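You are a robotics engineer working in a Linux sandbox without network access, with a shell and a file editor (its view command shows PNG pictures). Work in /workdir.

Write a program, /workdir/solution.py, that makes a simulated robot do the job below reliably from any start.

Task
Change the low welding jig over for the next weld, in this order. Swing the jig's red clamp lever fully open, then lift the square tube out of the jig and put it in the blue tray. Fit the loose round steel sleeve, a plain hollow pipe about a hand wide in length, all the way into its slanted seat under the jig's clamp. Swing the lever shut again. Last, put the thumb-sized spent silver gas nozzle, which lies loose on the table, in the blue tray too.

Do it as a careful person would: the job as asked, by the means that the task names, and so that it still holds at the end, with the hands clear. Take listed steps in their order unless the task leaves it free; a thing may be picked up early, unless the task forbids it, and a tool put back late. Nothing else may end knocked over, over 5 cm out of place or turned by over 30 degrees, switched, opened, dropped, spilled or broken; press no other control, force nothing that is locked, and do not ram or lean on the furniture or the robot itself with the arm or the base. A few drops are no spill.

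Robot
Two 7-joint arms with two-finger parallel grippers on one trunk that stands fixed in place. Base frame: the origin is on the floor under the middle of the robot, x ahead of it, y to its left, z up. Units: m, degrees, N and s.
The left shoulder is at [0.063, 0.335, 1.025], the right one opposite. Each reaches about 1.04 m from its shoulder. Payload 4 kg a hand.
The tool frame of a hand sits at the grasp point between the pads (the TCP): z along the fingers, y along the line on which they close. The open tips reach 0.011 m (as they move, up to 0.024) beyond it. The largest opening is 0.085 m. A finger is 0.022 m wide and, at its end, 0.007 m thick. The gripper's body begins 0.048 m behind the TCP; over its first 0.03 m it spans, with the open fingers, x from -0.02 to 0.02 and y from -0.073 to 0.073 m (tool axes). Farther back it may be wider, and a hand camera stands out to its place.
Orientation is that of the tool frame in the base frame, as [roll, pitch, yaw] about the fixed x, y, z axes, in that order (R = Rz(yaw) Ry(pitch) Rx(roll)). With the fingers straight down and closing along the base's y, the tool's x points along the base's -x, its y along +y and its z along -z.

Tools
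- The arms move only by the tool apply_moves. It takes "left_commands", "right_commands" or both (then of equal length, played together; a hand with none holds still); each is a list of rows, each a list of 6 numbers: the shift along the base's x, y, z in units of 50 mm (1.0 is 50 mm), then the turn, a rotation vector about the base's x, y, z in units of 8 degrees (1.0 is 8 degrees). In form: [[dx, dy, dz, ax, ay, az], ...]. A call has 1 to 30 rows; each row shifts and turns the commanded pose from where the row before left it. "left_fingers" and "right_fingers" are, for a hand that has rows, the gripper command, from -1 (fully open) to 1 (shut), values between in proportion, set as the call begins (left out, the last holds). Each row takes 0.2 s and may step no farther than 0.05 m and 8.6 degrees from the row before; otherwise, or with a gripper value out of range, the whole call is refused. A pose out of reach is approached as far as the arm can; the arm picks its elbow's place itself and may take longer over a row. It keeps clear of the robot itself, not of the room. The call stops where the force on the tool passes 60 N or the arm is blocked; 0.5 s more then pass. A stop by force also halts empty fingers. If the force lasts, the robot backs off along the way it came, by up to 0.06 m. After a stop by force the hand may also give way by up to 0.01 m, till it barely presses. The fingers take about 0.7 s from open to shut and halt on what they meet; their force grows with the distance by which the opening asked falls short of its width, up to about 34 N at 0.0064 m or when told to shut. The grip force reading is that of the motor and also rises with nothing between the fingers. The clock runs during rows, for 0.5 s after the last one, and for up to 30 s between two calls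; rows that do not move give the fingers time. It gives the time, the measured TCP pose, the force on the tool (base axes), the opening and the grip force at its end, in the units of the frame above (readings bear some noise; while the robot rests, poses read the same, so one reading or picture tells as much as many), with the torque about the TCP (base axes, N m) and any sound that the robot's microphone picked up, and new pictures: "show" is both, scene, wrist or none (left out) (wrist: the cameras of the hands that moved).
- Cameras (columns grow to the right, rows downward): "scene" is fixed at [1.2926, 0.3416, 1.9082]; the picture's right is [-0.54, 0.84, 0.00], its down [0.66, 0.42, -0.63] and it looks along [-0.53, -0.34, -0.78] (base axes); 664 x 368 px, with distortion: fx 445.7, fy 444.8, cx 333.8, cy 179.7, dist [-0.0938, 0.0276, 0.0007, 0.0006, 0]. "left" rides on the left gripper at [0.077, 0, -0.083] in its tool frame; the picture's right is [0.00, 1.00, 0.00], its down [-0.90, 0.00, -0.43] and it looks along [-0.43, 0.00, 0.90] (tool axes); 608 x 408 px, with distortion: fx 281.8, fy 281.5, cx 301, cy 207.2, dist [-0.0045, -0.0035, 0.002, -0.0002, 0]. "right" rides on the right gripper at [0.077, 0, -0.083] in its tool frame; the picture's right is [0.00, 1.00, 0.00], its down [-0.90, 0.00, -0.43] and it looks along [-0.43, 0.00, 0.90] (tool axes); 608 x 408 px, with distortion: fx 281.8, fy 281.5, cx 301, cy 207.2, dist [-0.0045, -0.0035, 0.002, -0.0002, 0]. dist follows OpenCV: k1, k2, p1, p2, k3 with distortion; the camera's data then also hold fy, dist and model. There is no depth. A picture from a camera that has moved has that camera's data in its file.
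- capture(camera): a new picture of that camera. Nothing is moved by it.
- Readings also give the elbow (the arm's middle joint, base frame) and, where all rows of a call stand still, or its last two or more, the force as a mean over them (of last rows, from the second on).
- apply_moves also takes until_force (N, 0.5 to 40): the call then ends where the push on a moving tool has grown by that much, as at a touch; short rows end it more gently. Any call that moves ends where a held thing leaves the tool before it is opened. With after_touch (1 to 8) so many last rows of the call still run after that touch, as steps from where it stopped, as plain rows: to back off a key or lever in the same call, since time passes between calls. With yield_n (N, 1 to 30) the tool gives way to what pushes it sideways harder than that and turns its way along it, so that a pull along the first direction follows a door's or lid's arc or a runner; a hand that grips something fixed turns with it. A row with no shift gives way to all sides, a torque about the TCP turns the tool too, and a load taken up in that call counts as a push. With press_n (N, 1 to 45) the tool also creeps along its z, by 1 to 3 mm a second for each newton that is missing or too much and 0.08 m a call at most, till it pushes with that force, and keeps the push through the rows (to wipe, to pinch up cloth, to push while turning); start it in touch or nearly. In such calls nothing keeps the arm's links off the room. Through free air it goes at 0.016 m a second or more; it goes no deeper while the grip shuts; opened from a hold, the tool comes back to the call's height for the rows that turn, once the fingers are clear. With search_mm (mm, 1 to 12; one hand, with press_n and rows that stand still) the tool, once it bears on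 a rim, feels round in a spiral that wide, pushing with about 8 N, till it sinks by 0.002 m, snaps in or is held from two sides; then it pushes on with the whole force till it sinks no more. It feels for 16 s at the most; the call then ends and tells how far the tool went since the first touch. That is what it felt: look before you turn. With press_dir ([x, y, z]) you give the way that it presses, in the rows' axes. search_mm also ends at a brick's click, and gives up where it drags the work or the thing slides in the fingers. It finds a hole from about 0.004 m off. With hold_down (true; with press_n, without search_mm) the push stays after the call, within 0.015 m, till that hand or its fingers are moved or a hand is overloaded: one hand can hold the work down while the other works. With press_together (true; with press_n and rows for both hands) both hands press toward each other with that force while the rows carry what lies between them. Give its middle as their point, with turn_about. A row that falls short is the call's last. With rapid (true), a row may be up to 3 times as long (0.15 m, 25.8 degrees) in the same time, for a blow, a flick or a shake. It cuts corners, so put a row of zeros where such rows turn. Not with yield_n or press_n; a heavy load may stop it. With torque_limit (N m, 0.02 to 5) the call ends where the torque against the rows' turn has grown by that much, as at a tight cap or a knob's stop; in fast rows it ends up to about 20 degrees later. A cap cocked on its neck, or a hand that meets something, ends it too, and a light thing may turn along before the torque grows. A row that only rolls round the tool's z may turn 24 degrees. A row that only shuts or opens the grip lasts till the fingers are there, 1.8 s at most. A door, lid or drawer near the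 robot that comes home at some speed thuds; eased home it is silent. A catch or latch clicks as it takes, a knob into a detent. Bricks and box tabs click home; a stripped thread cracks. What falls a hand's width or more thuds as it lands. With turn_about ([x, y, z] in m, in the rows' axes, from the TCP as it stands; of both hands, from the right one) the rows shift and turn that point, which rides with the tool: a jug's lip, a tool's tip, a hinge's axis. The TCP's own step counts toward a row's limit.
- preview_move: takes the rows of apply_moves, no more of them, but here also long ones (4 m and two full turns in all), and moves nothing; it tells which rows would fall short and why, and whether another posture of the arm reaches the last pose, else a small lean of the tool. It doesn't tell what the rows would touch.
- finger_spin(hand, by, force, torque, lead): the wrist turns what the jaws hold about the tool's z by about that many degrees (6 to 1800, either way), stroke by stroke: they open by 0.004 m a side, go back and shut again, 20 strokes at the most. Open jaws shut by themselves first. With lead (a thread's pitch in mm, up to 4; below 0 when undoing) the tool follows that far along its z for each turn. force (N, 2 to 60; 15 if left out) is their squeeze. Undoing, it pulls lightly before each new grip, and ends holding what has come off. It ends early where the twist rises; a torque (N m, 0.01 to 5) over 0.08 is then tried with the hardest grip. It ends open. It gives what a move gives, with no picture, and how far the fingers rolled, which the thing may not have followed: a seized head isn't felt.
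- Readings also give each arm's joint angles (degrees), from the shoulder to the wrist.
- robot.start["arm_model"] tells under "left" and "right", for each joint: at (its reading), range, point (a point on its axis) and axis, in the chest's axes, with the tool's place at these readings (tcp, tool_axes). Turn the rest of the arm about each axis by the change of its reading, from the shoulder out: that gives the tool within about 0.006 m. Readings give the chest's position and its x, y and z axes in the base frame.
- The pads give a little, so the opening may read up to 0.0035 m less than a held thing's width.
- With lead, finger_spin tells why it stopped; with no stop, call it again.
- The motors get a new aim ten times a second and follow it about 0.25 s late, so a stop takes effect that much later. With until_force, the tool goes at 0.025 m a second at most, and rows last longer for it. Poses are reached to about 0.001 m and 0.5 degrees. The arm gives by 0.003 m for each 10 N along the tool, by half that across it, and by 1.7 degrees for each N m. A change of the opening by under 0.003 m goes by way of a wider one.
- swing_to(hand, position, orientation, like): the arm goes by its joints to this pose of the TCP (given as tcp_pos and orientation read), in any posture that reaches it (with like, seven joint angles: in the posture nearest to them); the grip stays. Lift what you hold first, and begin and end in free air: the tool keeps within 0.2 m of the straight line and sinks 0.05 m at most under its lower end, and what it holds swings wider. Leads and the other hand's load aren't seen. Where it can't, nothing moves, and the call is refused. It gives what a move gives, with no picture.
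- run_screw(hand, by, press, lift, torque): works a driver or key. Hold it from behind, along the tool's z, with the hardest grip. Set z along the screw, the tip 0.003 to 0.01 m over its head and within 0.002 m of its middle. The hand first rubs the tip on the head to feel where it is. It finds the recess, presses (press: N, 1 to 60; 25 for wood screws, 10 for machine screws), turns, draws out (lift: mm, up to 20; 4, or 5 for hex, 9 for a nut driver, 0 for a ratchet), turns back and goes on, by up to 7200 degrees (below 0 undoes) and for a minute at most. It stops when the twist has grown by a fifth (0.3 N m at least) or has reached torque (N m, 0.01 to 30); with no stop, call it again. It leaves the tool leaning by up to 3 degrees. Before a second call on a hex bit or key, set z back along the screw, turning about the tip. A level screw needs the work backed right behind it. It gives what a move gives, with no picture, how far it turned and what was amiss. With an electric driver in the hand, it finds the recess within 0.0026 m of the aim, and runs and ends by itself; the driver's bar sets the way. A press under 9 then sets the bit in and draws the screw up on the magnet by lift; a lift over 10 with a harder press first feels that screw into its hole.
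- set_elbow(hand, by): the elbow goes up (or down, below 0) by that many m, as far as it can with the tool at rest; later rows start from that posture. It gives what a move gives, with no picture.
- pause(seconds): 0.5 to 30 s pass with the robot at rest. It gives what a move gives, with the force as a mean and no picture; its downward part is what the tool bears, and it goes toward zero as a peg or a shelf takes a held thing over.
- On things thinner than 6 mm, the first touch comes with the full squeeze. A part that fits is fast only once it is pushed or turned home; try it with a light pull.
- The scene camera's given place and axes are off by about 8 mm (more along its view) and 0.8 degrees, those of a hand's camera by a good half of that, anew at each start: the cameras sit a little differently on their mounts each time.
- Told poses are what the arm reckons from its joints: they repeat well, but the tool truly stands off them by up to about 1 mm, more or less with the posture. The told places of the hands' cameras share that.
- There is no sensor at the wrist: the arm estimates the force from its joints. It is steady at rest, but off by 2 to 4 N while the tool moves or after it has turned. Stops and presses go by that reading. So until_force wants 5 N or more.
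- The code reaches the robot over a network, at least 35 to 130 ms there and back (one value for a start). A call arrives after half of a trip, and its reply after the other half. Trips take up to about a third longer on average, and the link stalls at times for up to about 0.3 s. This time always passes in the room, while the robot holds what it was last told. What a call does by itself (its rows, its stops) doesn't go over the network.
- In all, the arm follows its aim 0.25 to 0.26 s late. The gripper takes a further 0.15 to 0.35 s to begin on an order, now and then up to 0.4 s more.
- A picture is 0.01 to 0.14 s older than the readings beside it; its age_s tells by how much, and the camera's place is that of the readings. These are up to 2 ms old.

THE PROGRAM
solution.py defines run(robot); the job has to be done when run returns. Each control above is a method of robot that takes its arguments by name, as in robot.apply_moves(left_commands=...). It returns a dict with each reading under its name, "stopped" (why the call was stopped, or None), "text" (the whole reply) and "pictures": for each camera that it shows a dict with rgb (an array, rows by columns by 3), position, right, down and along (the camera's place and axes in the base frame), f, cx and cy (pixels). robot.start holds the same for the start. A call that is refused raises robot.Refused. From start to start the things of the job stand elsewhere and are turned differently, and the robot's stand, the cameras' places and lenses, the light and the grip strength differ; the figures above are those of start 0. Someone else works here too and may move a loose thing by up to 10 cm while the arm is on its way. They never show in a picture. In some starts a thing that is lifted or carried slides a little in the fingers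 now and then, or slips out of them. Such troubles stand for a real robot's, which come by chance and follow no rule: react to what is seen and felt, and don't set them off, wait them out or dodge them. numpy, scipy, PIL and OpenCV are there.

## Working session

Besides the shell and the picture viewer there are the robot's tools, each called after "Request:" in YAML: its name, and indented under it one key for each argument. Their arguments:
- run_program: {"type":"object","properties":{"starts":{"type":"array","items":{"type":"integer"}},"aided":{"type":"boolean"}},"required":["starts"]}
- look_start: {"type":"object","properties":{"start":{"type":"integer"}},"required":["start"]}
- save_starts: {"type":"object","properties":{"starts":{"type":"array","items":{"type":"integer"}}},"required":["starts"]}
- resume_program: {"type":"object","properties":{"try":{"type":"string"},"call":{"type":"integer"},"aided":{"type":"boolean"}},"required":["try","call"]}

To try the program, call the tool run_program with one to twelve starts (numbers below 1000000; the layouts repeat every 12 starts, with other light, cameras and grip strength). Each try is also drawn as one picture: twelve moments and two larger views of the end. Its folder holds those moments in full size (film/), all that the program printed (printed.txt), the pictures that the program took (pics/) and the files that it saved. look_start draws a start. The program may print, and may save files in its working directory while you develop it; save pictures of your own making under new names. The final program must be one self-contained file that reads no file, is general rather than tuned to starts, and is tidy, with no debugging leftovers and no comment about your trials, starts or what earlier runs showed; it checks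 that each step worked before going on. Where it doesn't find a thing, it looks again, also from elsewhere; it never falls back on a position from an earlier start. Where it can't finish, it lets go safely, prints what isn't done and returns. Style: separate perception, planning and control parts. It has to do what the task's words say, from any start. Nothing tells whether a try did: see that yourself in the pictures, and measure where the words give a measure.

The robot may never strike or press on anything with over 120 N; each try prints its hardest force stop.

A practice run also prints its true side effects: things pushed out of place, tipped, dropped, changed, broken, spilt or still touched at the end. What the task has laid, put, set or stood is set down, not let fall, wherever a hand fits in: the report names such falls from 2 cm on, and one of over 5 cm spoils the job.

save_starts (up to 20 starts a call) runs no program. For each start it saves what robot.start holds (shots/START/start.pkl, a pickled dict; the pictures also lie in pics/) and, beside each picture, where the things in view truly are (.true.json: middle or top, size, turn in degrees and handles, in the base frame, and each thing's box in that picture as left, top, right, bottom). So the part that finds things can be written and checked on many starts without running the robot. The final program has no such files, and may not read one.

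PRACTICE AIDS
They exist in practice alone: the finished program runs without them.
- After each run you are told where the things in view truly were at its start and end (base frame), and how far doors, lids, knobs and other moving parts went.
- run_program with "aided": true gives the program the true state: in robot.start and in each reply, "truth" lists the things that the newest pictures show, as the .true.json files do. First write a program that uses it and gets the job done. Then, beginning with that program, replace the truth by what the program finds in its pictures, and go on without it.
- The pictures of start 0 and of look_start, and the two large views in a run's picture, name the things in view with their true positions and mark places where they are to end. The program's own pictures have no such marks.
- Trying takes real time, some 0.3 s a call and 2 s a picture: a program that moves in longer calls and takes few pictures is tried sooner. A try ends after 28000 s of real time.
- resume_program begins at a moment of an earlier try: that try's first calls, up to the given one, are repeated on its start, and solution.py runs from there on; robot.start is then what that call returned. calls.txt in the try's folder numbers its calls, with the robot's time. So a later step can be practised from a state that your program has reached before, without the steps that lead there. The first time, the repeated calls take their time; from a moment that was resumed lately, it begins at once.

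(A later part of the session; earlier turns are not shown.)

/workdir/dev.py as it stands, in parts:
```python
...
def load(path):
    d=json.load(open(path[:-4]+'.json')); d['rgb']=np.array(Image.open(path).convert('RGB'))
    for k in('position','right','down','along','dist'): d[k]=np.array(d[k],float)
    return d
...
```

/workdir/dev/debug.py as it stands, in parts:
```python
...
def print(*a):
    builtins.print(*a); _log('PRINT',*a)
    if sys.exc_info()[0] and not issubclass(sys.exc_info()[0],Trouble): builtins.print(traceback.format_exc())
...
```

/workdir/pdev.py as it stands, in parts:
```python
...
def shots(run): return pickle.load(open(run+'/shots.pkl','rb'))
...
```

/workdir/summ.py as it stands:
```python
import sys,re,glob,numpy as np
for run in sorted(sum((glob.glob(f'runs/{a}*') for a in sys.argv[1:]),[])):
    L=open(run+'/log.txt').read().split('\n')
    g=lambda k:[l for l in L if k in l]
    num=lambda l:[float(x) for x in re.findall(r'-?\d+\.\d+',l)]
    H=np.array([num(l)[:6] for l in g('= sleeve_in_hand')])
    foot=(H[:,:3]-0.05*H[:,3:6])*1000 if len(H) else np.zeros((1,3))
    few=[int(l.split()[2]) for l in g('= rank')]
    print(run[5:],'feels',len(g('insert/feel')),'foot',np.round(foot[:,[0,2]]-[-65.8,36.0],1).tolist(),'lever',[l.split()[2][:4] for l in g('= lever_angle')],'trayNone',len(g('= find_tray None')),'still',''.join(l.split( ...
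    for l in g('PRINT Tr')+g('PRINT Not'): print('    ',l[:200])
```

Request:
run_program:
  starts: [0,1,2,3,4,5,6,7,8,9,10,11]

```text
start 0: the program ran to its end; ended at 515 s after 190 calls; force stops 0; side effects: sleeve on the floor; picture: runs/009_start0/film.png
truly, at the start (base frame, m): jig clamp lever middle [0.936, -0.172, 0.947], turned to -0.0 degrees (shut 0.0, open 55.0); square tube middle [0.936, 0.01, 0.817], turned -90.0 degrees; tube tray middle [0.56, 0.12, 0.72], turned -90.0 degrees; round sleeve middle [0.504, -0.376, 0.755], turned 29.0 degrees; sleeve seat top [0.936, -0.139, 0.786], turned -90.0 degrees; spent gas nozzle middle [0.858, 0.085, 0.715], turned -109.0 degrees
truly, at the end (base frame, m): jig clamp lever middle [0.936, -0.213, 0.925], turned to 55.0 degrees (shut 0.0, open 55.0); square tube middle [0.511, 0.117, 0.729], turned -90.0 degrees; tube tray middle [0.56, 0.12, 0.72], turned -90.0 degrees; round sleeve middle [0.582, -0.542, 0.05], turned 32.0 degrees; sleeve seat top [0.936, -0.139, 0.786], turned -90.0 degrees; spent gas nozzle middle [0.858, 0.085, 0.715], turned -109.0 degrees
truly, parts that move: jig clamp lever turns from 0 (shut) to 55 (open) degrees: -0 at the start, -0 to 55 on the way, 55 at the end; jig clamp arm turns from -1 (shut) to 97 (open) degrees: 0 at the start, 0 to 95 on the way, 95 at the end; torch trigger turns from 0 (shut) to 8 (open) degrees: -0 at the start, -0 to -0 on the way, -0 at the end; side clamp lever turns from 0 (shut) to 110 (open) degrees: -0 at the start, -0 to -0 on the way, -0 at the end; side clamp ram slides from -1 (shut) to 51 (open) mm: -0 at the start, -0 to -0 on the way, -0 at the end
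fault: ('drop', 'sleeve', 1, 1.0)
Trouble with 'fit the sleeve into its seat': the sleeve left the fingers
Trouble with 'fit the sleeve into its seat': the sleeve was not found
Not done: fit the sleeve into its seat; swing the lever shut; put the gas nozzle in the tray

start 1: the program ran to its end; ended at 552 s after 232 calls; force stops 0; side effects: none; picture: runs/009_start1/film.png
truly, at the start (base frame, m): jig clamp lever middle [0.736, -0.072, 0.947], turned to -0.0 degrees (shut 0.0, open 55.0); square tube middle [0.736, 0.111, 0.817], turned -90.0 degrees; tube tray middle [0.324, 0.304, 0.72], turned -95.0 degrees; round sleeve middle [0.439, -0.273, 0.755], turned -22.0 degrees; sleeve seat top [0.736, -0.039, 0.786], turned -90.0 degrees; spent gas nozzle middle [0.658, 0.185, 0.715], turned -109.0 degrees; right spatter screen middle [0.816, -0.214, 1.041], turned 180.0 degrees; jig clamp arm middle [0.736, -0.034, 0.873], turned to 0.0 degrees (shut -1.0, open 97.0); nut middle [0.514, 0.032, 0.709], turned -80.0 degrees; wire offcut middle [0.572, 0.182, 0.707], turned -90.0 degrees; wire offcut middle [0.577, 0.099, 0.707], turned -90.0 degrees; wire offcut middle [0.567, -0.014, 0.707], turned -90.0 degrees
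truly, at the end (base frame, m): jig clamp lever middle [0.736, -0.072, 0.947], turned to 0.0 degrees (shut 0.0, open 55.0); square tube middle [0.37, 0.296, 0.729], turned -95.0 degrees; tube tray middle [0.324, 0.304, 0.72], turned -95.0 degrees; round sleeve middle [0.735, -0.005, 0.823], turned 24.0 degrees; sleeve seat top [0.736, -0.039, 0.786], turned -90.0 degrees; spent gas nozzle middle [0.279, 0.373, 0.719], turned -152.0 degrees
truly, parts that move: jig clamp lever turns from 0 (shut) to 55 (open) degrees: -0 at the start, -0 to 55 on the way, 0 at the end; jig clamp arm turns from -1 (shut) to 97 (open) degrees: 0 at the start, 0 to 95 on the way, -0 at the end; torch trigger turns from 0 (shut) to 8 (open) degrees: -0 at the start, -0 to -0 on the way, -0 at the end; side clamp lever turns from 0 (shut) to 110 (open) degrees: -0 at the start, -0 to -0 on the way, -0 at the end; side clamp ram slides from -1 (shut) to 51 (open) mm: -0 at the start, -0 to -0 on the way, -0 at the end
fault: ('drop', 'sleeve', 2, 0.6)
Trouble with 'fit the sleeve into its seat': the sleeve left the fingers
The jig is changed over.

start 2: the program ran to its end; ended at 545 s after 208 calls; force stops 0; side effects: offcut was pushed out of place; picture: runs/009_start2/film.png
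truly, at the start (base frame, m): jig clamp lever middle [0.886, -0.122, 0.947], turned to -0.0 degrees (shut 0.0, open 55.0); square tube middle [0.886, 0.06, 0.817], turned -90.0 degrees; tube tray middle [0.51, 0.17, 0.72], turned -90.0 degrees; round sleeve middle [0.592, -0.074, 0.755], turned -102.0 degrees; sleeve seat top [0.886, -0.089, 0.786], turned -90.0 degrees; spent gas nozzle middle [0.808, 0.135, 0.715], turned -109.0 degrees
truly, at the end (base frame, m): jig clamp lever middle [0.886, -0.163, 0.925], turned to 55.0 degrees (shut 0.0, open 55.0); square tube middle [0.457, 0.169, 0.729], turned -91.0 degrees; tube tray middle [0.51, 0.17, 0.72], turned -90.0 degrees; round sleeve middle [0.748, -0.065, 0.726], turned -150.0 degrees; sleeve seat top [0.886, -0.089, 0.786], turned -90.0 degrees; spent gas nozzle middle [0.808, 0.135, 0.715], turned -109.0 degrees
truly, parts that move: jig clamp lever turns from 0 (shut) to 55 (open) degrees: -0 at the start, -0 to 55 on the way, 55 at the end; jig clamp arm turns from -1 (shut) to 97 (open) degrees: 0 at the start, 0 to 95 on the way, 95 at the end; side clamp lever turns from 0 (shut) to 110 (open) degrees: -0 at the start, -0 to -0 on the way, -0 at the end; torch trigger turns from 0 (shut) to 8 (open) degrees: -0 at the start, -0 to -0 on the way, -0 at the end
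fault: ('drop', 'sleeve', 3, 1.0)
Trouble with 'fit the sleeve into its seat': the sleeve left the fingers
Trouble with 'fit the sleeve into its seat': the sleeve was not found
Not done: fit the sleeve into its seat; swing the lever shut; put the gas nozzle in the tray

start 3: the program ran to its end; ended at 373 s after 166 calls; force stops 0; side effects: none; picture: runs/009_start3/film.png
truly, at the start (base frame, m): jig clamp lever middle [0.886, -0.122, 0.947], turned to -0.0 degrees (shut 0.0, open 55.0); square tube middle [0.886, 0.06, 0.817], turned -90.0 degrees; tube tray middle [0.484, 0.205, 0.72], turned -95.0 degrees; round sleeve middle [0.482, -0.193, 0.755], turned 37.0 degrees; sleeve seat top [0.886, -0.089, 0.786], turned -90.0 degrees; spent gas nozzle middle [0.808, 0.135, 0.715], turned -109.0 degrees; nut middle [0.664, -0.018, 0.709], turned -80.0 degrees
truly, at the end (base frame, m): jig clamp lever middle [0.886, -0.122, 0.947], turned to -0.0 degrees (shut 0.0, open 55.0); square tube middle [0.436, 0.208, 0.729], turned -95.0 degrees; tube tray middle [0.484, 0.205, 0.72], turned -95.0 degrees; round sleeve middle [0.888, -0.055, 0.823], turned 121.0 degrees; sleeve seat top [0.886, -0.089, 0.786], turned -90.0 degrees; spent gas nozzle middle [0.529, 0.199, 0.719], turned -108.0 degrees
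truly, parts that move: jig clamp lever turns from 0 (shut) to 55 (open) degrees: -0 at the start, -0 to 55 on the way, -0 at the end; jig clamp arm turns from -1 (shut) to 97 (open) degrees: 0 at the start, -0.1 to 95 on the way, -0 at the end; torch trigger turns from 0 (shut) to 8 (open) degrees: -0 at the start, -0 to -0 on the way, -0 at the end; side clamp lever turns from 0 (shut) to 110 (open) degrees: -0 at the start, -0 to -0 on the way, -0 at the end; side clamp ram slides from -1 (shut) to 51 (open) mm: -0 at the start, -0 to -0 on the way, -0 at the end
fault: ('drop', 'tube', 0, 1.0)
The jig is changed over.

start 4: the program ran to its end; ended at 427 s after 185 calls; force stops 0; side effects: offcut was pushed out of place; picture: runs/009_start4/film.png
truly, at the start (base frame, m): jig clamp lever middle [0.836, -0.072, 0.947], turned to -0.0 degrees (shut 0.0, open 55.0); square tube middle [0.836, 0.11, 0.817], turned -90.0 degrees; tube tray middle [0.439, 0.198, 0.72], turned 82.0 degrees; round sleeve middle [0.452, -0.057, 0.755], turned 117.0 degrees; sleeve seat top [0.836, -0.039, 0.786], turned -90.0 degrees; spent gas nozzle middle [0.758, 0.185, 0.715], turned -109.0 degrees
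truly, at the end (base frame, m): jig clamp lever middle [0.836, -0.072, 0.947], turned to -0.0 degrees (shut 0.0, open 55.0); square tube middle [0.488, 0.185, 0.729], turned -99.0 degrees; tube tray middle [0.439, 0.198, 0.72], turned 82.0 degrees; round sleeve middle [0.836, -0.005, 0.823], turned -157.0 degrees; sleeve seat top [0.836, -0.039, 0.786], turned -90.0 degrees; spent gas nozzle middle [0.384, 0.133, 0.719], turned -63.0 degrees
truly, parts that move: jig clamp lever turns from 0 (shut) to 55 (open) degrees: -0 at the start, -0 to 55 on the way, -0 at the end; jig clamp arm turns from -1 (shut) to 97 (open) degrees: 0 at the start, 0 to 95 on the way, -0 at the end; side clamp lever turns from 0 (shut) to 110 (open) degrees: -0 at the start, -0 to -0 on the way, -0 at the end; torch trigger turns from 0 (shut) to 8 (open) degrees: -0 at the start, -0 to -0 on the way, -0 at the end; side clamp ram slides from -1 (shut) to 51 (open) mm: -0 at the start, -0 to -0 on the way, -0 at the end
fault: ('drop', 'tube', 2, 0.3)
Trouble with 'put the square tube in the tray': the square tube left the fingers
Trouble with 'put the square tube in the tray': the square tube doesn't show in the tray
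The jig is changed over.

start 5: the program ran to its end; ended at 414 s after 187 calls; force stops 0; side effects: none; picture: runs/009_start5/film.png
truly, at the start (base frame, m): jig clamp lever middle [0.886, -0.172, 0.947], turned to -0.0 degrees (shut 0.0, open 55.0); square tube middle [0.886, 0.011, 0.817], turned -90.0 degrees; tube tray middle [0.51, 0.12, 0.72], turned -90.0 degrees; round sleeve middle [0.417, -0.329, 0.755], turned 5.0 degrees; sleeve seat top [0.886, -0.139, 0.786], turned -90.0 degrees; spent gas nozzle middle [0.808, 0.085, 0.715], turned -109.0 degrees
truly, at the end (base frame, m): jig clamp lever middle [0.886, -0.172, 0.947], turned to 0.0 degrees (shut 0.0, open 55.0); square tube middle [0.564, 0.122, 0.729], turned -90.0 degrees; tube tray middle [0.51, 0.12, 0.72], turned -90.0 degrees; round sleeve middle [0.886, -0.105, 0.823], turned 56.0 degrees; sleeve seat top [0.886, -0.139, 0.786], turned -90.0 degrees; spent gas nozzle middle [0.471, 0.121, 0.719], turned -108.0 degrees
truly, parts that move: jig clamp lever turns from 0 (shut) to 55 (open) degrees: -0 at the start, -0 to 55 on the way, 0 at the end; jig clamp arm turns from -1 (shut) to 97 (open) degrees: 0 at the start, 0 to 95 on the way, -0 at the end; torch trigger turns from 0 (shut) to 8 (open) degrees: -0 at the start, -0 to -0 on the way, -0 at the end; side clamp ram slides from -1 (shut) to 51 (open) mm: -0 at the start, -0 to -0 on the way, -0 at the end; side clamp lever turns from 0 (shut) to 110 (open) degrees: -0 at the start, -0 to -0 on the way, -0 at the end
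fault: ('drop', 'nozzle', 1, 1.0)
Trouble with 'put the gas nozzle in the tray': the gas nozzle left the fingers
The jig is changed over.

start 6: the program ran to its end; ended at 410 s after 190 calls; force stops 0; side effects: none; picture: runs/009_start6/film.png
truly, at the start (base frame, m): jig clamp lever middle [0.836, -0.172, 0.947], turned to -0.0 degrees (shut 0.0, open 55.0); square tube middle [0.836, 0.01, 0.817], turned -90.0 degrees; tube tray middle [0.46, 0.12, 0.72], turned -90.0 degrees; round sleeve middle [0.565, -0.256, 0.755], turned 62.0 degrees; sleeve seat top [0.836, -0.139, 0.786], turned -90.0 degrees; spent gas nozzle middle [0.758, 0.085, 0.715], turned -109.0 degrees
truly, at the end (base frame, m): jig clamp lever middle [0.836, -0.172, 0.947], turned to 0.0 degrees (shut 0.0, open 55.0); square tube middle [0.406, 0.115, 0.729], turned -90.0 degrees; tube tray middle [0.46, 0.12, 0.72], turned -90.0 degrees; round sleeve middle [0.836, -0.105, 0.823], turned 113.0 degrees; sleeve seat top [0.836, -0.139, 0.786], turned -90.0 degrees; spent gas nozzle middle [0.499, 0.117, 0.719], turned -120.0 degrees
truly, parts that move: jig clamp lever turns from 0 (shut) to 55 (open) degrees: -0 at the start, -0 to 55 on the way, 0 at the end; jig clamp arm turns from -1 (shut) to 97 (open) degrees: 0 at the start, 0 to 95 on the way, -0 at the end; torch trigger turns from 0 (shut) to 8 (open) degrees: -0 at the start, -0 to -0 on the way, -0 at the end; side clamp lever turns from 0 (shut) to 110 (open) degrees: -0 at the start, -0 to -0 on the way, -0 at the end; side clamp ram slides from -1 (shut) to 51 (open) mm: -0 at the start, -0 to -0 on the way, -0 at the end
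fault: ('drop', 'nozzle', 2, 0.4)
Trouble with 'put the gas nozzle in the tray': the gas nozzle left the fingers
The jig is changed over.

start 7: the program ran to its end; ended at 400 s after 174 calls; force stops 0; side effects: none; picture: runs/009_start7/film.png
truly, at the start (base frame, m): jig clamp lever middle [0.836, -0.122, 0.947], turned to -0.0 degrees (shut 0.0, open 55.0); square tube middle [0.836, 0.06, 0.817], turned -90.0 degrees; tube tray middle [0.458, 0.258, 0.72], turned 93.0 degrees; round sleeve middle [0.474, -0.048, 0.755], turned -27.0 degrees; sleeve seat top [0.836, -0.089, 0.786], turned -90.0 degrees; spent gas nozzle middle [0.758, 0.135, 0.715], turned -109.0 degrees
truly, at the end (base frame, m): jig clamp lever middle [0.836, -0.122, 0.947], turned to -0.0 degrees (shut 0.0, open 55.0); square tube middle [0.505, 0.276, 0.729], turned -87.0 degrees; tube tray middle [0.458, 0.258, 0.72], turned 93.0 degrees; round sleeve middle [0.836, -0.055, 0.823], turned 53.0 degrees; sleeve seat top [0.836, -0.089, 0.786], turned -90.0 degrees; spent gas nozzle middle [0.411, 0.271, 0.719], turned -154.0 degrees
truly, parts that move: jig clamp lever turns from 0 (shut) to 55 (open) degrees: -0 at the start, -0 to 54.9 on the way, -0 at the end; jig clamp arm turns from -1 (shut) to 97 (open) degrees: 0 at the start, 0 to 94.8 on the way, -0 at the end; side clamp ram slides from -1 (shut) to 51 (open) mm: -0 at the start, -0 to -0 on the way, -0 at the end; side clamp lever turns from 0 (shut) to 110 (open) degrees: -0 at the start, -0 to -0 on the way, -0 at the end; torch trigger turns from 0 (shut) to 8 (open) degrees: -0 at the start, -0 to -0 on the way, -0 at the end
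fault: ('off', 'sleeve', (0.05, 0.06, 0), False)
Trouble with 'fit the sleeve into its seat': the sleeve doesn't show where it was
The jig is changed over.

start 8: the program ran to its end; ended at 409 s after 181 calls; force stops 0; side effects: none; picture: runs/009_start8/film.png
truly, at the start (base frame, m): jig clamp lever middle [0.736, -0.072, 0.947], turned to -0.0 degrees (shut 0.0, open 55.0); square tube middle [0.736, 0.11, 0.817], turned -90.0 degrees; tube tray middle [0.317, 0.292, 0.72], turned -92.0 degrees; round sleeve middle [0.362, -0.255, 0.755], turned 46.0 degrees; sleeve seat top [0.736, -0.039, 0.786], turned -90.0 degrees; spent gas nozzle middle [0.658, 0.185, 0.715], turned -109.0 degrees; jig clamp arm middle [0.736, -0.035, 0.873], turned to 0.0 degrees (shut -1.0, open 97.0); wire offcut middle [0.572, 0.182, 0.707], turned -90.0 degrees; nut middle [0.514, 0.032, 0.709], turned -80.0 degrees; wire offcut middle [0.577, 0.099, 0.707], turned -90.0 degrees
truly, at the end (base frame, m): jig clamp lever middle [0.736, -0.072, 0.947], turned to 0.0 degrees (shut 0.0, open 55.0); square tube middle [0.364, 0.289, 0.729], turned -92.0 degrees; tube tray middle [0.317, 0.292, 0.72], turned -92.0 degrees; round sleeve middle [0.736, -0.005, 0.823], turned 144.0 degrees; sleeve seat top [0.736, -0.039, 0.786], turned -90.0 degrees; spent gas nozzle middle [0.27, 0.361, 0.719], turned -154.0 degrees
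truly, parts that move: jig clamp lever turns from 0 (shut) to 55 (open) degrees: -0 at the start, -0 to 55 on the way, 0 at the end; jig clamp arm turns from -1 (shut) to 97 (open) degrees: 0 at the start, 0 to 95 on the way, -0 at the end; torch trigger turns from 0 (shut) to 8 (open) degrees: -0 at the start, -0 to -0 on the way, -0 at the end; side clamp lever turns from 0 (shut) to 110 (open) degrees: -0 at the start, -0 to -0 on the way, -0 at the end; side clamp ram slides from -1 (shut) to 51 (open) mm: -0 at the start, -0 to -0 on the way, -0 at the end; upper clamp ram slides from -1 (shut) to 67 (open) mm: 0 at the start, 0 to 0 on the way, 0 at the end
fault: ('off', 'nozzle', (-0.05, 0.06, 0), True)
Trouble with 'put the gas nozzle in the tray': no hand found a clear way
The jig is changed over.

start 9: the program ran to its end; ended at 490 s after 238 calls; force stops 0; side effects: none; picture: runs/009_start9/film.png
truly, at the start (base frame, m): jig clamp lever middle [0.836, -0.172, 0.947], turned to -0.0 degrees (shut 0.0, open 55.0); square tube middle [0.836, 0.01, 0.817], turned -90.0 degrees; tube tray middle [0.46, 0.12, 0.72], turned -90.0 degrees; round sleeve middle [0.498, -0.309, 0.755], turned -46.0 degrees; sleeve seat top [0.836, -0.139, 0.786], turned -90.0 degrees; spent gas nozzle middle [0.758, 0.085, 0.715], turned -109.0 degrees; right spatter screen middle [0.916, -0.314, 1.041], turned 180.0 degrees; side clamp ram middle [0.746, -0.6, 0.837], slid to -0.0 (shut -0.001, open 0.051)
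truly, at the end (base frame, m): jig clamp lever middle [0.836, -0.172, 0.947], turned to -0.0 degrees (shut 0.0, open 55.0); square tube middle [0.409, 0.118, 0.729], turned -90.0 degrees; tube tray middle [0.46, 0.12, 0.72], turned -90.0 degrees; round sleeve middle [0.837, -0.105, 0.823], turned 10.0 degrees; sleeve seat top [0.836, -0.139, 0.786], turned -90.0 degrees; spent gas nozzle middle [0.504, 0.119, 0.719], turned -108.0 degrees
truly, parts that move: jig clamp lever turns from 0 (shut) to 55 (open) degrees: -0 at the start, -0 to 55 on the way, -0 at the end; side clamp ram slides from -1 (shut) to 51 (open) mm: -0 at the start, -0 to -0 on the way, -0 at the end; jig clamp arm turns from -1 (shut) to 97 (open) degrees: 0 at the start, 0 to 95 on the way, -0 at the end; side clamp lever turns from 0 (shut) to 110 (open) degrees: -0 at the start, -0 to -0 on the way, -0 at the end; torch trigger turns from 0 (shut) to 8 (open) degrees: -0 at the start, -0 to -0 on the way, -0 at the end
fault: ('tray', 'tube', (0.03, 0.07, 0))
Trouble with 'fit the sleeve into its seat': the sleeve would not go down into its seat
The jig is changed over.

start 10: the program ran to its end; ended at 444 s after 190 calls; force stops 0; side effects: none; picture: runs/009_start10/film.png
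truly, at the start (base frame, m): jig clamp lever middle [0.836, -0.072, 0.947], turned to -0.0 degrees (shut 0.0, open 55.0); square tube middle [0.836, 0.11, 0.817], turned -90.0 degrees; tube tray middle [0.46, 0.22, 0.72], turned -90.0 degrees; round sleeve middle [0.451, -0.26, 0.755], turned -28.0 degrees; sleeve seat top [0.836, -0.039, 0.786], turned -90.0 degrees; spent gas nozzle middle [0.758, 0.185, 0.715], turned -109.0 degrees
truly, at the end (base frame, m): jig clamp lever middle [0.836, -0.072, 0.947], turned to 0.0 degrees (shut 0.0, open 55.0); square tube middle [0.51, 0.221, 0.729], turned -91.0 degrees; tube tray middle [0.46, 0.22, 0.72], turned -90.0 degrees; round sleeve middle [0.838, -0.005, 0.823], turned 50.0 degrees; sleeve seat top [0.836, -0.039, 0.786], turned -90.0 degrees; spent gas nozzle middle [0.414, 0.153, 0.719], turned -63.0 degrees
truly, parts that move: jig clamp lever turns from 0 (shut) to 55 (open) degrees: -0 at the start, -0 to 55 on the way, 0 at the end; jig clamp arm turns from -1 (shut) to 97 (open) degrees: 0 at the start, 0 to 95 on the way, -0 at the end; side clamp lever turns from 0 (shut) to 110 (open) degrees: -0 at the start, -0 to -0 on the way, -0 at the end; torch trigger turns from 0 (shut) to 8 (open) degrees: -0 at the start, -0 to -0 on the way, -0 at the end; side clamp ram slides from -1 (shut) to 51 (open) mm: -0 at the start, -0 to -0 on the way, -0 at the end
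fault: ('insert',)
Trouble with 'fit the sleeve into its seat': made-up: would not go down
The jig is changed over.

start 11: the program ran to its end; ended at 389 s after 169 calls; force stops 0; side effects: none; picture: runs/009_start11/film.png
truly, at the start (base frame, m): jig clamp lever middle [0.786, -0.222, 0.947], turned to -0.0 degrees (shut 0.0, open 55.0); square tube middle [0.786, -0.04, 0.817], turned -90.0 degrees; tube tray middle [0.382, 0.128, 0.72], turned -85.0 degrees; round sleeve middle [0.316, -0.252, 0.755], turned 120.0 degrees; sleeve seat top [0.786, -0.189, 0.786], turned -90.0 degrees; spent gas nozzle middle [0.708, 0.035, 0.715], turned -109.0 degrees; wire offcut middle [0.622, 0.032, 0.707], turned -90.0 degrees; jig clamp arm middle [0.786, -0.185, 0.873], turned to 0.0 degrees (shut -1.0, open 97.0); wire offcut middle [0.627, -0.051, 0.707], turned -90.0 degrees; right spatter screen middle [0.866, -0.364, 1.041], turned 180.0 degrees; nut middle [0.564, -0.118, 0.709], turned -80.0 degrees; welded bracket middle [0.677, 0.224, 0.725], turned -125.0 degrees; wire offcut middle [0.617, -0.164, 0.707], turned -90.0 degrees
truly, at the end (base frame, m): jig clamp lever middle [0.786, -0.222, 0.947], turned to 0.0 degrees (shut 0.0, open 55.0); square tube middle [0.431, 0.135, 0.729], turned -85.0 degrees; tube tray middle [0.382, 0.128, 0.72], turned -85.0 degrees; round sleeve middle [0.786, -0.155, 0.823], turned -144.0 degrees; sleeve seat top [0.786, -0.189, 0.786], turned -90.0 degrees; spent gas nozzle middle [0.343, 0.056, 0.719], turned -63.0 degrees
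truly, parts that move: jig clamp lever turns from 0 (shut) to 55 (open) degrees: -0 at the start, -0 to 55 on the way, 0 at the end; jig clamp arm turns from -1 (shut) to 97 (open) degrees: 0 at the start, 0 to 95 on the way, -0 at the end; side clamp ram slides from -1 (shut) to 51 (open) mm: -0 at the start, -0 to -0 on the way, -0 at the end; side clamp lever turns from 0 (shut) to 110 (open) degrees: -0 at the start, -0 to -0 on the way, -0 at the end; torch trigger turns from 0 (shut) to 8 (open) degrees: -0 at the start, -0 to -0 on the way, -0 at the end
fault: ('off', 'sleeve', (0.015, -0.02, 0), False)
Trouble with 'fit the sleeve into its seat': the sleeve doesn't show where it was
The jig is changed over.
```

```bash
cd /workdir && python summ.py 009 && grep -n -A200 "fit_sleeve/pick/make_sure" runs/009_start9/log.txt | cut -c1-220 | head -110; grep "survey_jig" runs/009_start9/log.txt
```

```text
009_start0 feels 0 foot [[65.8, -36.0]] lever ['0.66', '53.4'] trayNone 0 still TTT pins 25 ref 0 minrank [60, 74, 152] noway 0 sd 1
     PRINT Trouble with 'fit the sleeve into its seat': the sleeve left the fingers
     PRINT Trouble with 'fit the sleeve into its seat': the sleeve was not found
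     PRINT Not done: fit the sleeve into its seat; swing the lever shut; put the gas nozzle in the tray
009_start1 feels 3 foot [[0.7, 1.4], [4.3, 13.0], [3.8, 13.5], [3.8, 13.4], [3.6, 13.3]] lever ['-0.1', '52.9', '53.2', '0.17'] trayNone 0 still TTTTT pins 9 ref 1 minrank [50, 62, 73] noway 0 sd 2
     PRINT Trouble with 'fit the sleeve into its seat': the sleeve left the fingers
009_start10 feels 2 foot [[1.9, 1.1], [2.4, 0.9], [2.3, 0.5]] lever ['0.55', '54.1', '54.6', '0.96'] trayNone 0 still TTTTTT pins 3 ref 1 minrank [72, 76, 127] noway 0 sd 3
     PRINT Trouble with 'fit the sleeve into its seat': made-up: would not go down
009_start11 feels 2 foot [[1.5, 0.5], [1.2, 0.0], [1.9, 0.9]] lever ['-0.3', '54.4', '54.1', '-0.3'] trayNone 0 still TFTTT pins 3 ref 1 minrank [64, 88, 101] noway 0 sd 2
     PRINT Trouble with 'fit the sleeve into its seat': the sleeve doesn't show where it was
009_start2 feels 0 foot [[0.8, 0.3], [0.8, 0.3]] lever ['-0.1', '54.4'] trayNone 0 still TTT pins 25 ref 2 minrank [75, 76, 223] noway 0 sd 3
     PRINT Trouble with 'fit the sleeve into its seat': the sleeve left the fingers
     PRINT Trouble with 'fit the sleeve into its seat': the sleeve was not found
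     PRINT Not done: fit the sleeve into its seat; swing the lever shut; put the gas nozzle in the tray
009_start3 feels 2 foot [[1.2, 1.2], [1.2, 0.9], [1.6, 1.5]] lever ['-0.2', '53.9', '54.1', '-0.3'] trayNone 0 still TTTT pins 2 ref 2 minrank [73, 82, 173] noway 0 sd 2
009_start4 feels 2 foot [[-0.7, 2.4], [-1.0, 2.4], [-0.5, 3.2]] lever ['-0.7', '54.0', '53.7', '-0.2'] trayNone 0 still TTTTT pins 4 ref 0 minrank [43, 76, 86] noway 0 sd 2
     PRINT Trouble with 'put the square tube in the tray': the square tube left the fingers
     PRINT Trouble with 'put the square tube in the tray': the square tube doesn't show in the tray
009_start5 feels 2 foot [[1.1, 0.9], [2.0, 0.9], [2.0, 0.9]] lever ['-0.0', '55.0', '55.0', '-0.3'] trayNone 0 still TTTTT pins 3 ref 2 minrank [77, 93, 127] noway 0 sd 2
     PRINT Trouble with 'put the gas nozzle in the tray': the gas nozzle left the fingers
009_start6 feels 2 foot [[1.8, 2.0], [1.5, 1.5], [1.4, 1.2]] lever ['-0.2', '53.4', '53.2', '-0.3'] trayNone 0 still TTTTT pins 3 ref 3 minrank [77, 93, 119] noway 0 sd 2
     PRINT Trouble with 'put the gas nozzle in the tray': the gas nozzle left the fingers
009_start7 feels 2 foot [[1.2, 0.8], [1.4, 0.5], [1.1, -0.2]] lever ['2.27', '55.6', '55.1', '2.50'] trayNone 0 still TFTTT pins 3 ref 2 minrank [75, 77, 82] noway 0 sd 2
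     PRINT Trouble with 'fit the sleeve into its seat': the sleeve doesn't show where it was
009_start8 feels 3 foot [[1.7, 1.1], [2.0, 0.3], [2.4, 0.9], [2.0, 0.1]] lever ['-0.4', '53.5', '52.9', '-0.3'] trayNone 0 still TTTT pins 3 ref 0 minrank [0, 0, 21] noway 0 sd 2
     PRINT Trouble with 'put the gas nozzle in the tray': no hand found a clear way
009_start9 feels 7 foot [[1.2, 0.4], [1.8, 1.3], [1.2, 0.3], [1.6, 0.8], [1.4, 0.8], [1.4, 0.9], [1.1, -0.1], [0.8, -0.7], [1.0, 0.2], [0.7, -0.8]] lever ['-0.1', '53.9', '54.2', '0.31'] trayNone 0 still TTTTTT pins 3 ref 3 minrank [77, 93, 130] noway 0 sd 3
     PRINT Trouble with 'fit the sleeve into its seat': the sleeve would not go down into its seat
145:shot 19 left fit_sleeve/pick/make_sure
146-  = is_still_at True 0.1s
147-fit_sleeve/pick/reach/feel l t 231.1 [0.4953, -0.3084, 0.7814] [-179.9, -60.0, -60.2] F [-0.1, 0.3, 2.1] w 0.0704 q [52, 62, -2, 93, 9, -35, -2]  
148-fit_sleeve/pick/reach/settle/move l t 231.9 [0.4974, -0.3092, 0.7814] [-179.9, -60.1, -60.1] F [0.0, 0.6, 1.0] w 0.0704 q [52, 62, -2, 92, 9, -35, -2]  
149:shot 20 left fit_sleeve/pick/make_sure
150-  = is_still_at True 0.1s
151-fit_sleeve/pick/grip/fingers l t 234.2 [0.4975, -0.3091, 0.7813] [179.9, -60.0, -59.9] F [-0.3, 1.0, 0.5] w 0.0376 q [52, 62, -2, 92, 9, -35, -2]  
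152-fit_sleeve/pick/carry/move l t 236.1 [0.4965, -0.309, 0.8306] [-180.0, -60.0, -60.0] F [-0.2, 0.0, -2.8] w 0.0376 q [51, 56, -3, 94, 10, -30, -3]  
153-fit_sleeve/pick/carry/move l t 236.9 [0.4975, -0.3087, 0.8308] [-180.0, -60.0, -60.0] F [-0.7, 0.1, -1.8] w 0.0376 q [51, 56, -3, 94, 10, -30, -3]  
154-shot 21 left fit_sleeve/insert/measured
155-  = sleeve_in_hand [[-0.0212, -0.0001, 0.0115] z[0.868, 0.0, -0.497] yaw-73.9] 0.7s
156-fit_sleeve/insert/carry/move l t 241.9 [0.716, -0.0533, 0.8858] [120.2, -41.0, 48.5] F [-1.9, -1.4, -2.6] w 0.0376 q [32, 53, -6, 100, -24, -43, -28]  
157-shot 22 left fit_sleeve/insert/measured
158-  = sleeve_in_hand [[-0.0209, 0.0, 0.012] z[0.863, -0.003, -0.505] yaw-73.9] 0.8s
159-fit_sleeve/insert/carry/move l t 244.7 [0.835, -0.0576, 0.8848] [120.2, -41.1, 48.5] F [-1.2, -0.7, -3.0] w 0.0376 q [27, 61, -4, 76, -22, -26, -25]  
160-shot 23 left fit_sleeve/insert/measured
161-  = sleeve_in_hand [[-0.0211, -0.0001, 0.0115] z[0.869, -0.002, -0.495] yaw-74.1] 0.7s
162-fit_sleeve/insert/carry/move l t 247.0 [0.8361, -0.0796, 0.8594] [120.2, -41.2, 48.5] F [0.8, 0.8, -1.7] w 0.0376 q [30, 65, -3, 72, -24, -27, -25]  
163-fit_sleeve/insert/settle/move l t 247.8 [0.8362, -0.0796, 0.8598] [120.2, -41.1, 48.5] F [0.5, 1.2, -1.5] w 0.0376 q [30, 65, -3, 72, -24, -27, -25]  
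164-fit_sleeve/insert/settle/move l t 248.7 [0.8362, -0.0809, 0.859] [120.0, -41.6, 48.6] F [1.0, 0.5, -1.7] w 0.0376 q [30, 65, -2, 72, -24, -27, -24]  
165-fit_sleeve/insert/settle/move l t 249.5 [0.8357, -0.0801, 0.86] [119.7, -41.0, 48.8] F [1.5, -0.2, -1.8] w 0.0376 q [30, 65, -3, 72, -24, -27, -25]  
166-fit_sleeve/insert/feel l t 251.9 [0.8366, -0.0866, 0.8516] [119.7, -41.3, 49.5] F [-1.6, 0.7, -1.9] w 0.0376 q [31, 66, -2, 71, -26, -28, -24] stopped in row 8 (left hand): the force on the tool changed by as much as
167-fit_sleeve/insert/move l t 253.5 [0.8358, -0.0568, 0.8863] [119.9, -41.4, 48.4] F [-0.7, 0.4, -3.1] w 0.0376 q [27, 61, -4, 76, -20, -27, -26]  
168-shot 24 left fit_sleeve/insert/measured
169-  = sleeve_in_hand [[-0.0209, 0.0002, 0.0117] z[0.865, -0.008, -0.502] yaw-74.2] 0.9s
170-fit_sleeve/insert/carry/move l t 255.8 [0.8332, -0.0805, 0.8589] [121.0, -41.6, 47.6] F [-0.6, 2.3, -3.2] w 0.0376 q [30, 64, -2, 73, -24, -26, -24]  
171-fit_sleeve/insert/settle/move l t 256.8 [0.834, -0.0792, 0.8584] [120.5, -41.4, 47.9] F [-1.9, -1.1, -3.2] w 0.0376 q [30, 64, -3, 73, -23, -27, -25]  
172-fit_sleeve/insert/settle/move l t 257.6 [0.8338, -0.0808, 0.8599] [120.4, -41.4, 48.0] F [-1.3, -0.7, -3.8] w 0.0376 q [30, 64, -3, 73, -24, -27, -24]  
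173-fit_sleeve/insert/settle/move l t 258.4 [0.8328, -0.0791, 0.8591] [120.0, -41.2, 48.7] F [-3.2, 0.6, -2.7] w 0.0376 q [30, 64, -3, 73, -24, -28, -25]  
174-fit_sleeve/insert/feel l t 260.6 [0.8338, -0.0864, 0.852] [120.7, -41.5, 48.2] F [0.2, 1.8, -1.1] w 0.0376 q [31, 65, -2, 72, -26, -27, -24] stopped in row 8 (left hand): the force on the tool changed by as much as w
175-fit_sleeve/insert/move l t 262.2 [0.8351, -0.0569, 0.8859] [120.3, -41.3, 47.9] F [1.2, 0.3, -4.5] w 0.0376 q [27, 61, -4, 76, -20, -26, -25]  
176-shot 25 left fit_sleeve/insert/measured
177-  = sleeve_in_hand [[-0.0211, 0.0003, 0.0118] z[0.866, -0.01, -0.5] yaw-74.4] 1.0s
178-fit_sleeve/insert/carry/move l t 264.9 [0.8381, -0.0812, 0.8589] [120.4, -41.3, 47.9] F [-1.2, 0.3, -2.7] w 0.0376 q [30, 65, -3, 72, -24, -26, -24]  
179-fit_sleeve/insert/settle/move l t 265.7 [0.8388, -0.0795, 0.8591] [120.2, -41.8, 48.6] F [0.1, 0.2, -4.1] w 0.0376 q [30, 65, -2, 72, -24, -27, -24]  
180-fit_sleeve/insert/settle/move l t 266.5 [0.8376, -0.0797, 0.8598] [120.7, -41.6, 47.8] F [0.9, 0.9, -3.9] w 0.0376 q [30, 65, -3, 72, -24, -26, -24]  
181-fit_sleeve/insert/settle/move l t 267.3 [0.839, -0.0804, 0.859] [120.7, -41.6, 47.8] F [-0.1, 1.9, -3.5] w 0.0376 q [30, 65, -2, 72, -24, -26, -24]  
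182-fit_sleeve/insert/feel l t 269.8 [0.8397, -0.0863, 0.8518] [120.3, -41.8, 48.4] F [2.0, -1.3, -0.1] w 0.0376 q [31, 66, -2, 70, -25, -27, -24] stopped in row 10 (left hand): the force on the tool changed by as much a
183-fit_sleeve/insert/move l t 271.6 [0.8356, -0.0572, 0.8849] [120.8, -41.4, 47.5] F [0.5, -1.0, -2.6] w 0.0376 q [27, 61, -4, 76, -21, -26, -25]  
184-shot 26 left fit_sleeve/insert/measured
185-  = sleeve_in_hand [[-0.0211, 0.0005, 0.0118] z[0.866, -0.012, -0.501] yaw-74.4] 0.9s
186-fit_sleeve/insert/carry/move l t 274.0 [0.8306, -0.0799, 0.8594] [120.3, -41.7, 48.2] F [2.1, -0.5, -2.1] w 0.0376 q [30, 64, -3, 74, -24, -28, -24]  
187-fit_sleeve/insert/feel l t 276.5 [0.8312, -0.0868, 0.8517] [120.3, -41.7, 48.2] F [0.3, 0.6, -1.2] w 0.0376 q [31, 65, -3, 72, -25, -28, -24] stopped in row 10 (left hand): the force on the tool changed by as much as
188-fit_sleeve/insert/move l t 278.1 [0.8362, -0.0566, 0.8861] [120.6, -41.7, 47.8] F [-1.9, -1.1, -3.1] w 0.0376 q [27, 61, -4, 76, -21, -26, -25]  
189-shot 27 left fit_sleeve/insert/measured
190-  = sleeve_in_hand [[-0.0211, 0.0003, 0.0115] z[0.872, -0.01, -0.489] yaw-74.7] 0.7s
191-fit_sleeve/insert/carry/move l t 280.3 [0.8409, -0.0801, 0.859] [120.0, -42.0, 48.7] F [-1.7, 1.1, -2.8] w 0.0376 q [30, 65, -2, 71, -25, -27, -24]  
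192-fit_sleeve/insert/feel l t 282.5 [0.8411, -0.0862, 0.8516] [120.1, -42.0, 48.7] F [-0.8, -1.0, -0.3] w 0.0376 q [31, 66, -2, 70, -26, -27, -24] stopped in row 8 (left hand): the force on the tool changed by as much a
193-fit_sleeve/insert/move l t 284.1 [0.8355, -0.0572, 0.8857] [120.0, -42.0, 48.7] F [-0.3, -4.6, -3.4] w 0.0376 q [28, 61, -4, 76, -22, -27, -25]  
194-PRINT Trouble with 'fit the sleeve into its seat': the sleeve would not go down into its seat
195-get_clear/get_clear/move l t 285.1 [0.836, -0.0568, 0.8861] [120.5, -41.7, 48.0] F [0.7, -2.6, -3.7] w 0.0376 q [27, 61, -4, 76, -21, -26, -25]  
196-get_clear/get_clear/move l t 285.9 [0.8355, -0.057, 0.8845] [120.5, -41.7, 48.0] F [0.1, -2.2, -1.9] w 0.0376 q [27, 61, -4, 76, -21, -26, -25]  
197-get_clear/get_clear/move l t 286.7 [0.8359, -0.0566, 0.8868] [120.8, -41.3, 47.3] F [-0.6, -2.0, -3.0] w 0.0376 q [26, 61, -5, 76, -20, -25, -25]  
198-get_clear/get_clear/move l t 287.5 [0.8355, -0.0573, 0.8848] [119.9, -41.0, 48.4] F [0.3, -2.3, -2.5] w 0.0376 q [27, 61, -5, 76, -21, -27, -26]  
199-get_clear/get_clear/move l t 288.3 [0.8345, -0.058, 0.8856] [119.8, -41.0, 48.4] F [0.9, -1.6, -3.1] w 0.0376 q [27, 61, -5, 76, -21, -27, -25]  
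200-get_clear/get_clear/move l t 291.0 [0.7155, -0.0522, 0.8855] [120.3, -41.2, 48.7] F [0.8, -1.8, -3.0] w 0.0376 q [32, 53, -6, 100, -24, -43, -28]  
201-get_clear/get_clear/move l t 297.7 [0.4978, -0.3081, 0.8308] [-179.7, -60.2, -60.3] F [-0.9, -3.5, -2.3] w 0.0376 q [51, 57, -4, 94, 9, -30, -2]  
202-get_clear/get_clear/move l t 298.5 [0.4971, -0.3087, 0.8306] [-179.6, -60.2, -60.4] F [1.3, -2.9, -2.5] w 0.0376 q [51, 57, -4, 94, 9, -30, -2]  
203-get_clear/get_clear/set_down/move l t 299.7 [0.4977, -0.3093, 0.806] [179.5, -59.7, -59.6] F [-0.3, -1.9, -2.3] w 0.0376 q [51, 59, -4, 93, 9, -32, -2]  
204-get_clear/get_clear/set_down/feel l t 303.2 [0.4979, -0.3097, 0.7812] [179.4, -60.2, -59.6] F [-1.1, 1.7, -0.7] w 0.0376 q [51, 63, -4, 92, 9, -35, -1] stopped in row 15 (left hand): the force on the tool changed by 
205-get_clear/get_clear/set_down/fingers l t 304.6 [0.4976, -0.3087, 0.7814] [179.4, -60.2, -59.6] F [-0.5, -0.5, 0.1] w 0.058 q [51, 63, -4, 92, 9, -35, -1]  
206-get_clear/get_clear/feel l t 308.8 [0.458, -0.2406, 0.8266] [179.4, -60.2, -59.6] F [1.1, 1.2, -2.0] w 0.058 q [49, 53, -4, 110, 9, -42, 0]  
207-  = rank 500 (0.222, opt0.00) 0.2s
208-  = joint_way 1 0.0s
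209-fit_sleeve/locate/seek/look_out/look/begin/go/fingers l t 310.7 [0.4581, -0.2407, 0.8266] [179.4, -60.2, -59.6] F [0.6, 0.9, -1.5] w 0.0848 q [49, 53, -4, 110, 9, -42, 0]  
210-fit_sleeve/locate/seek/look_out/look/begin/go/swing l t 313.0 [0.4758, -0.2473, 0.8807] [-177.1, -48.8, -59.6] F [-1.3, 1.0, -0.2] w 0.0848 q [52, 43, -2, 99, 5, -11, 0]  
211-fit_sleeve/locate/seek/look_out/look/begin/go/swing l t 315.4 [0.4474, -0.2351, 0.9648] [180.0, -37.6, -56.0] F [0.5, 1.5, -0.6] w 0.0848 q [55, 33, 0, 89, -1, 20, 1]  
212-shot 28 left fit_sleeve/locate/seek/look_out/look
213-  = find_loose ((0.533, [[0.4969, -0.3091, 0.7556] z[0.0, 0.0, 1.0] yaw0.0]), (0.409, [[0.3146, -0.1912, 0.7242] z[-0.003, 1.0, 0.0] yaw0.0]), (0.353, [[0.5245, -0.4308, 0.7242] z[1.0, -0.003, 0.0] yaw0.0]), (0.325, 
214-  = rank 500 (0.371, opt0.00) 0.1s
215-  = joint_way 1 0.0s
216-fit_sleeve/locate/seek/look_out/look/begin/go/swing l t 324.1 [0.5517, -0.1893, 0.9075] [-164.4, -50.3, -74.4] F [-1.2, 1.8, 0.2] w 0.0848 q [38, 42, -7, 100, 28, -13, -4]  
217-fit_sleeve/locate/seek/look_out/look/begin/go/swing l t 326.8 [0.4737, -0.1616, 0.8805] [-179.9, -65.3, -80.9] F [1.2, 1.6, 0.6] w 0.0848 q [22, 50, -12, 110, 61, -46, -15]  
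218-shot 29 left fit_sleeve/locate/seek/look_out/look
219-  = find_loose ((0.641, [[0.497, -0.3092, 0.7553] z[0.0, 0.0, 1.0] yaw0.0]), (0.205, [[0.5025, -0.3398, 0.7241] z[-0.169, 0.986, 0.0] yaw0.0]), (0.158, [[0.4998, -0.321, 0.7241] z[-0.306, 0.952, 0.0] yaw0.0]), (0.157
220-  = pin_down [[0.497, -0.3092, 0.7553] z[0.0, 0.0, 1.0] yaw0.0] 0.6s
221-  = rank 400 (0.707, opt0.00) 1.7s
222-  = joint_way 1 0.0s
223-fit_sleeve/pick/begin/go/fingers l t 330.7 [0.474, -0.1616, 0.8803] [-179.8, -65.3, -81.0] F [0.4, 1.9, -0.2] w 0.07 q [22, 50, -12, 110, 61, -46, -15]  
224-fit_sleeve/pick/begin/go/swing l t 334.1 [0.4491, -0.2273, 0.8369] [179.9, -59.9, -60.0] F [-1.1, 0.3, -1.1] w 0.07 q [51, 50, -1, 113, 10, -43, -2]  
225:shot 30 left fit_sleeve/pick/make_sure
226-  = is_still_at True 0.1s
227-fit_sleeve/pick/reach/feel l t 339.3 [0.4982, -0.3088, 0.7811] [179.9, -59.9, -59.9] F [0.9, 1.3, 2.0] w 0.07 q [52, 62, -2, 92, 10, -34, -3]  
228-fit_sleeve/pick/reach/settle/move l t 340.1 [0.4973, -0.3089, 0.7823] [179.9, -59.9, -60.0] F [2.1, 1.8, 1.8] w 0.07 q [52, 62, -2, 92, 10, -34, -3]  
229-fit_sleeve/pick/reach/settle/move l t 340.9 [0.4959, -0.3087, 0.7804] [179.9, -59.9, -59.9] F [2.6, -0.2, 1.8] w 0.07 q [52, 62, -2, 92, 9, -35, -3]  
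230-fit_sleeve/pick/reach/settle/move l t 341.7 [0.4971, -0.3089, 0.7814] [179.9, -60.4, -59.9] F [1.9, 0.9, -0.7] w 0.07 q [52, 63, -2, 92, 10, -35, -3]  
231:shot 31 left fit_sleeve/pick/make_sure
232-  = is_still_at True 0.1s
233-fit_sleeve/pick/grip/fingers l t 343.6 [0.4973, -0.3094, 0.7813] [179.8, -60.4, -59.9] F [0.9, -0.1, 1.0] w 0.0376 q [52, 63, -2, 92, 10, -35, -3]  
234-fit_sleeve/pick/carry/move l t 345.6 [0.4976, -0.3092, 0.8313] [180.0, -59.9, -60.0] F [0.8, 0.1, -2.1] w 0.0376 q [52, 56, -3, 93, 10, -30, -3]  
235-fit_sleeve/pick/carry/move l t 346.4 [0.4967, -0.3095, 0.8308] [-180.0, -59.8, -59.9] F [2.0, 0.7, -0.6] w 0.0376 q [52, 56, -3, 94, 10, -30, -3]  
236-shot 32 left fit_sleeve/insert/measured
237-  = sleeve_in_hand [[-0.0215, -0.0002, 0.0107] z[0.871, 0.0, -0.492] yaw-74.1] 0.7s
238-fit_sleeve/insert/carry/move l t 351.6 [0.7159, -0.0522, 0.8852] [120.5, -41.5, 48.5] F [0.1, 0.8, -1.0] w 0.0376 q [33, 53, -5, 100, -24, -43, -28]  
239-shot 33 left fit_sleeve/insert/measured
240-  = sleeve_in_hand [[-0.0214, 0.0, 0.0113] z[0.867, -0.005, -0.498] yaw-74.2] 1.0s
241-fit_sleeve/insert/carry/move l t 354.8 [0.8363, -0.0563, 0.8851] [120.2, -41.4, 48.4] F [1.2, 0.1, -0.3] w 0.0376 q [27, 61, -4, 76, -21, -26, -26]  
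242-shot 34 left fit_sleeve/insert/measured
243-  = sleeve_in_hand [[-0.0215, -0.0001, 0.0107] z[0.872, -0.002, -0.49] yaw-74.3] 0.7s
244-fit_sleeve/insert/carry/move l t 357.2 [0.8373, -0.0806, 0.86] [119.8, -41.2, 49.0] F [2.1, 1.4, -0.8] w 0.0376 q [30, 65, -2, 72, -25, -27, -25]  
245-fit_sleeve/insert/settle/move l t 358.0 [0.8373, -0.0806, 0.8595] [119.7, -41.7, 49.1] F [-0.4, -0.3, 0.3] w 0.0376 q [30, 65, -2, 72, -24, -28, -25]  
246-fit_sleeve/insert/settle/move l t 358.8 [0.8367, -0.0795, 0.8597] [119.4, -41.0, 49.3] F [0.4, 0.8, 0.5] w 0.0376 q [30, 65, -3, 72, -24, -28, -25]  
247-fit_sleeve/insert/settle/move l t 359.6 [0.8356, -0.0804, 0.8593] [119.8, -41.8, 49.5] F [1.3, 0.8, -1.2] w 0.0376 q [31, 65, -1, 72, -26, -28, -24]  
248-fit_sleeve/insert/feel l t 362.8 [0.8378, -0.0922, 0.8451] [120.2, -41.7, 48.7] F [-0.5, 1.1, -0.9] w 0.0376 q [32, 67, -1, 70, -26, -27, -24] stopped in row 13 (left hand): the force on the tool changed by as much a
249-fit_sleeve/insert/feel l t 365.6 [0.8369, -0.0889, 0.8427] [118.9, -41.2, 49.3] F [1.0, -4.2, 0.8] w 0.0376 q [30, 67, -3, 71, -24, -29, -26]  
250-fit_sleeve/insert/fingers l t 367.8 [0.837, -0.0887, 0.8427] [118.9, -41.0, 49.4] F [0.0, 0.3, 0.2] w 0.052 q [30, 67, -3, 71, -24, -29, -26]  
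251-fit_sleeve/leave/move l t 369.8 [0.7672, -0.0585, 0.8688] [119.5, -41.2, 49.0] F [1.2, -0.9, 0.2] w 0.052 q [30, 58, -5, 90, -21, -38, -28]  
252-shot 35 left fit_sleeve
253-  = rank 500 (0.246, opt0.00) 0.2s
254-  = joint_way 1 0.0s
  = survey_jig ([[0.8356, -0.1728, 0.7057] z[0.0, 0.0, 1.0] yaw-0.0], {'right': '[[0.003, 0.0027, 0.0108] z[-0.008, -0.0, 1.0] yaw0.7]', 'left': '[[-0.0001, -0.0053, 0.0043] z[-0.005, 0.002, 1.0] yaw0.3]'}) 3.5s
```

```bash
cd /workdir && python - <<'E'
import pickle,cv2,numpy as np
S=pickle.load(open('runs/009_start9/shots.pkl','rb'))
for i,s in enumerate(S): print(i,s['tag'],end=' | ')
ims=[cv2.resize(S[i]['pic']['rgb'],None,fx=1.5,fy=1.5,interpolation=cv2.INTER_CUBIC) for i in (22,23,35,36)]
im=np.vstack([np.hstack(ims[:2]),np.hstack(ims[2:])])
cv2.imwrite('viz/m.png',im[...,::-1])
E
```

```text
0 survey/overview | 1 survey/overview | 2 survey/overview | 3 survey/overview | 4 survey/overview | 5 survey/look_at_jig/look | 6 survey/look_at_jig/look | 7 survey/look_at_jig/look | 8 survey/look_at_jig/look | 9 survey/look_at_jig/look | 10 survey/look_at_jig/look | 11 survey/locate/seek/look_out/look | 12 survey/locate/seek/look_out/look | 13 swing_lever | 14 swing_lever/lever_angle | 15 stow_tube/stow/pick/make_sure | 16 stow_tube/stow | 17 stow_tube/stow | 18 stow_tube/stow/look_out/look | 19 fit_sleeve/pick/make_sure | 20 fit_sleeve/pick/make_sure | 21 fit_sleeve/insert/measured | 22 fit_sleeve/insert/measured | 23 fit_sleeve/insert/measured | 24 fit_sleeve/insert/measured | 25 fit_sleeve/insert/measured | 26 fit_sleeve/insert/measured | 27 fit_sleeve/insert/measured | 28 fit_sleeve/locate/seek/look_out/look | 29 fit_sleeve/locate/seek/look_out/look | 30 fit_sleeve/pick/make_sure | 31 fit_sleeve/pick/make_sure | 32 fit_sleeve/insert/measured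 | 33 fit_sleeve/insert/measured | 34 fit_sleeve/insert/measured | 35 fit_sleeve | 36 fit_sleeve/look_at_jig/look | 37 swing_lever | 38 swing_lever/lever_angle | 39 stow_nozzle/stow/locate/seek/look_out/look | 40 stow_nozzle/stow/locate/seek/look_out/look | 41 stow_nozzle/stow/pick/make_sure | 42 stow_nozzle/stow | 43 stow_nozzle/stow | 44 stow_nozzle/stow/look_out/look | 
```

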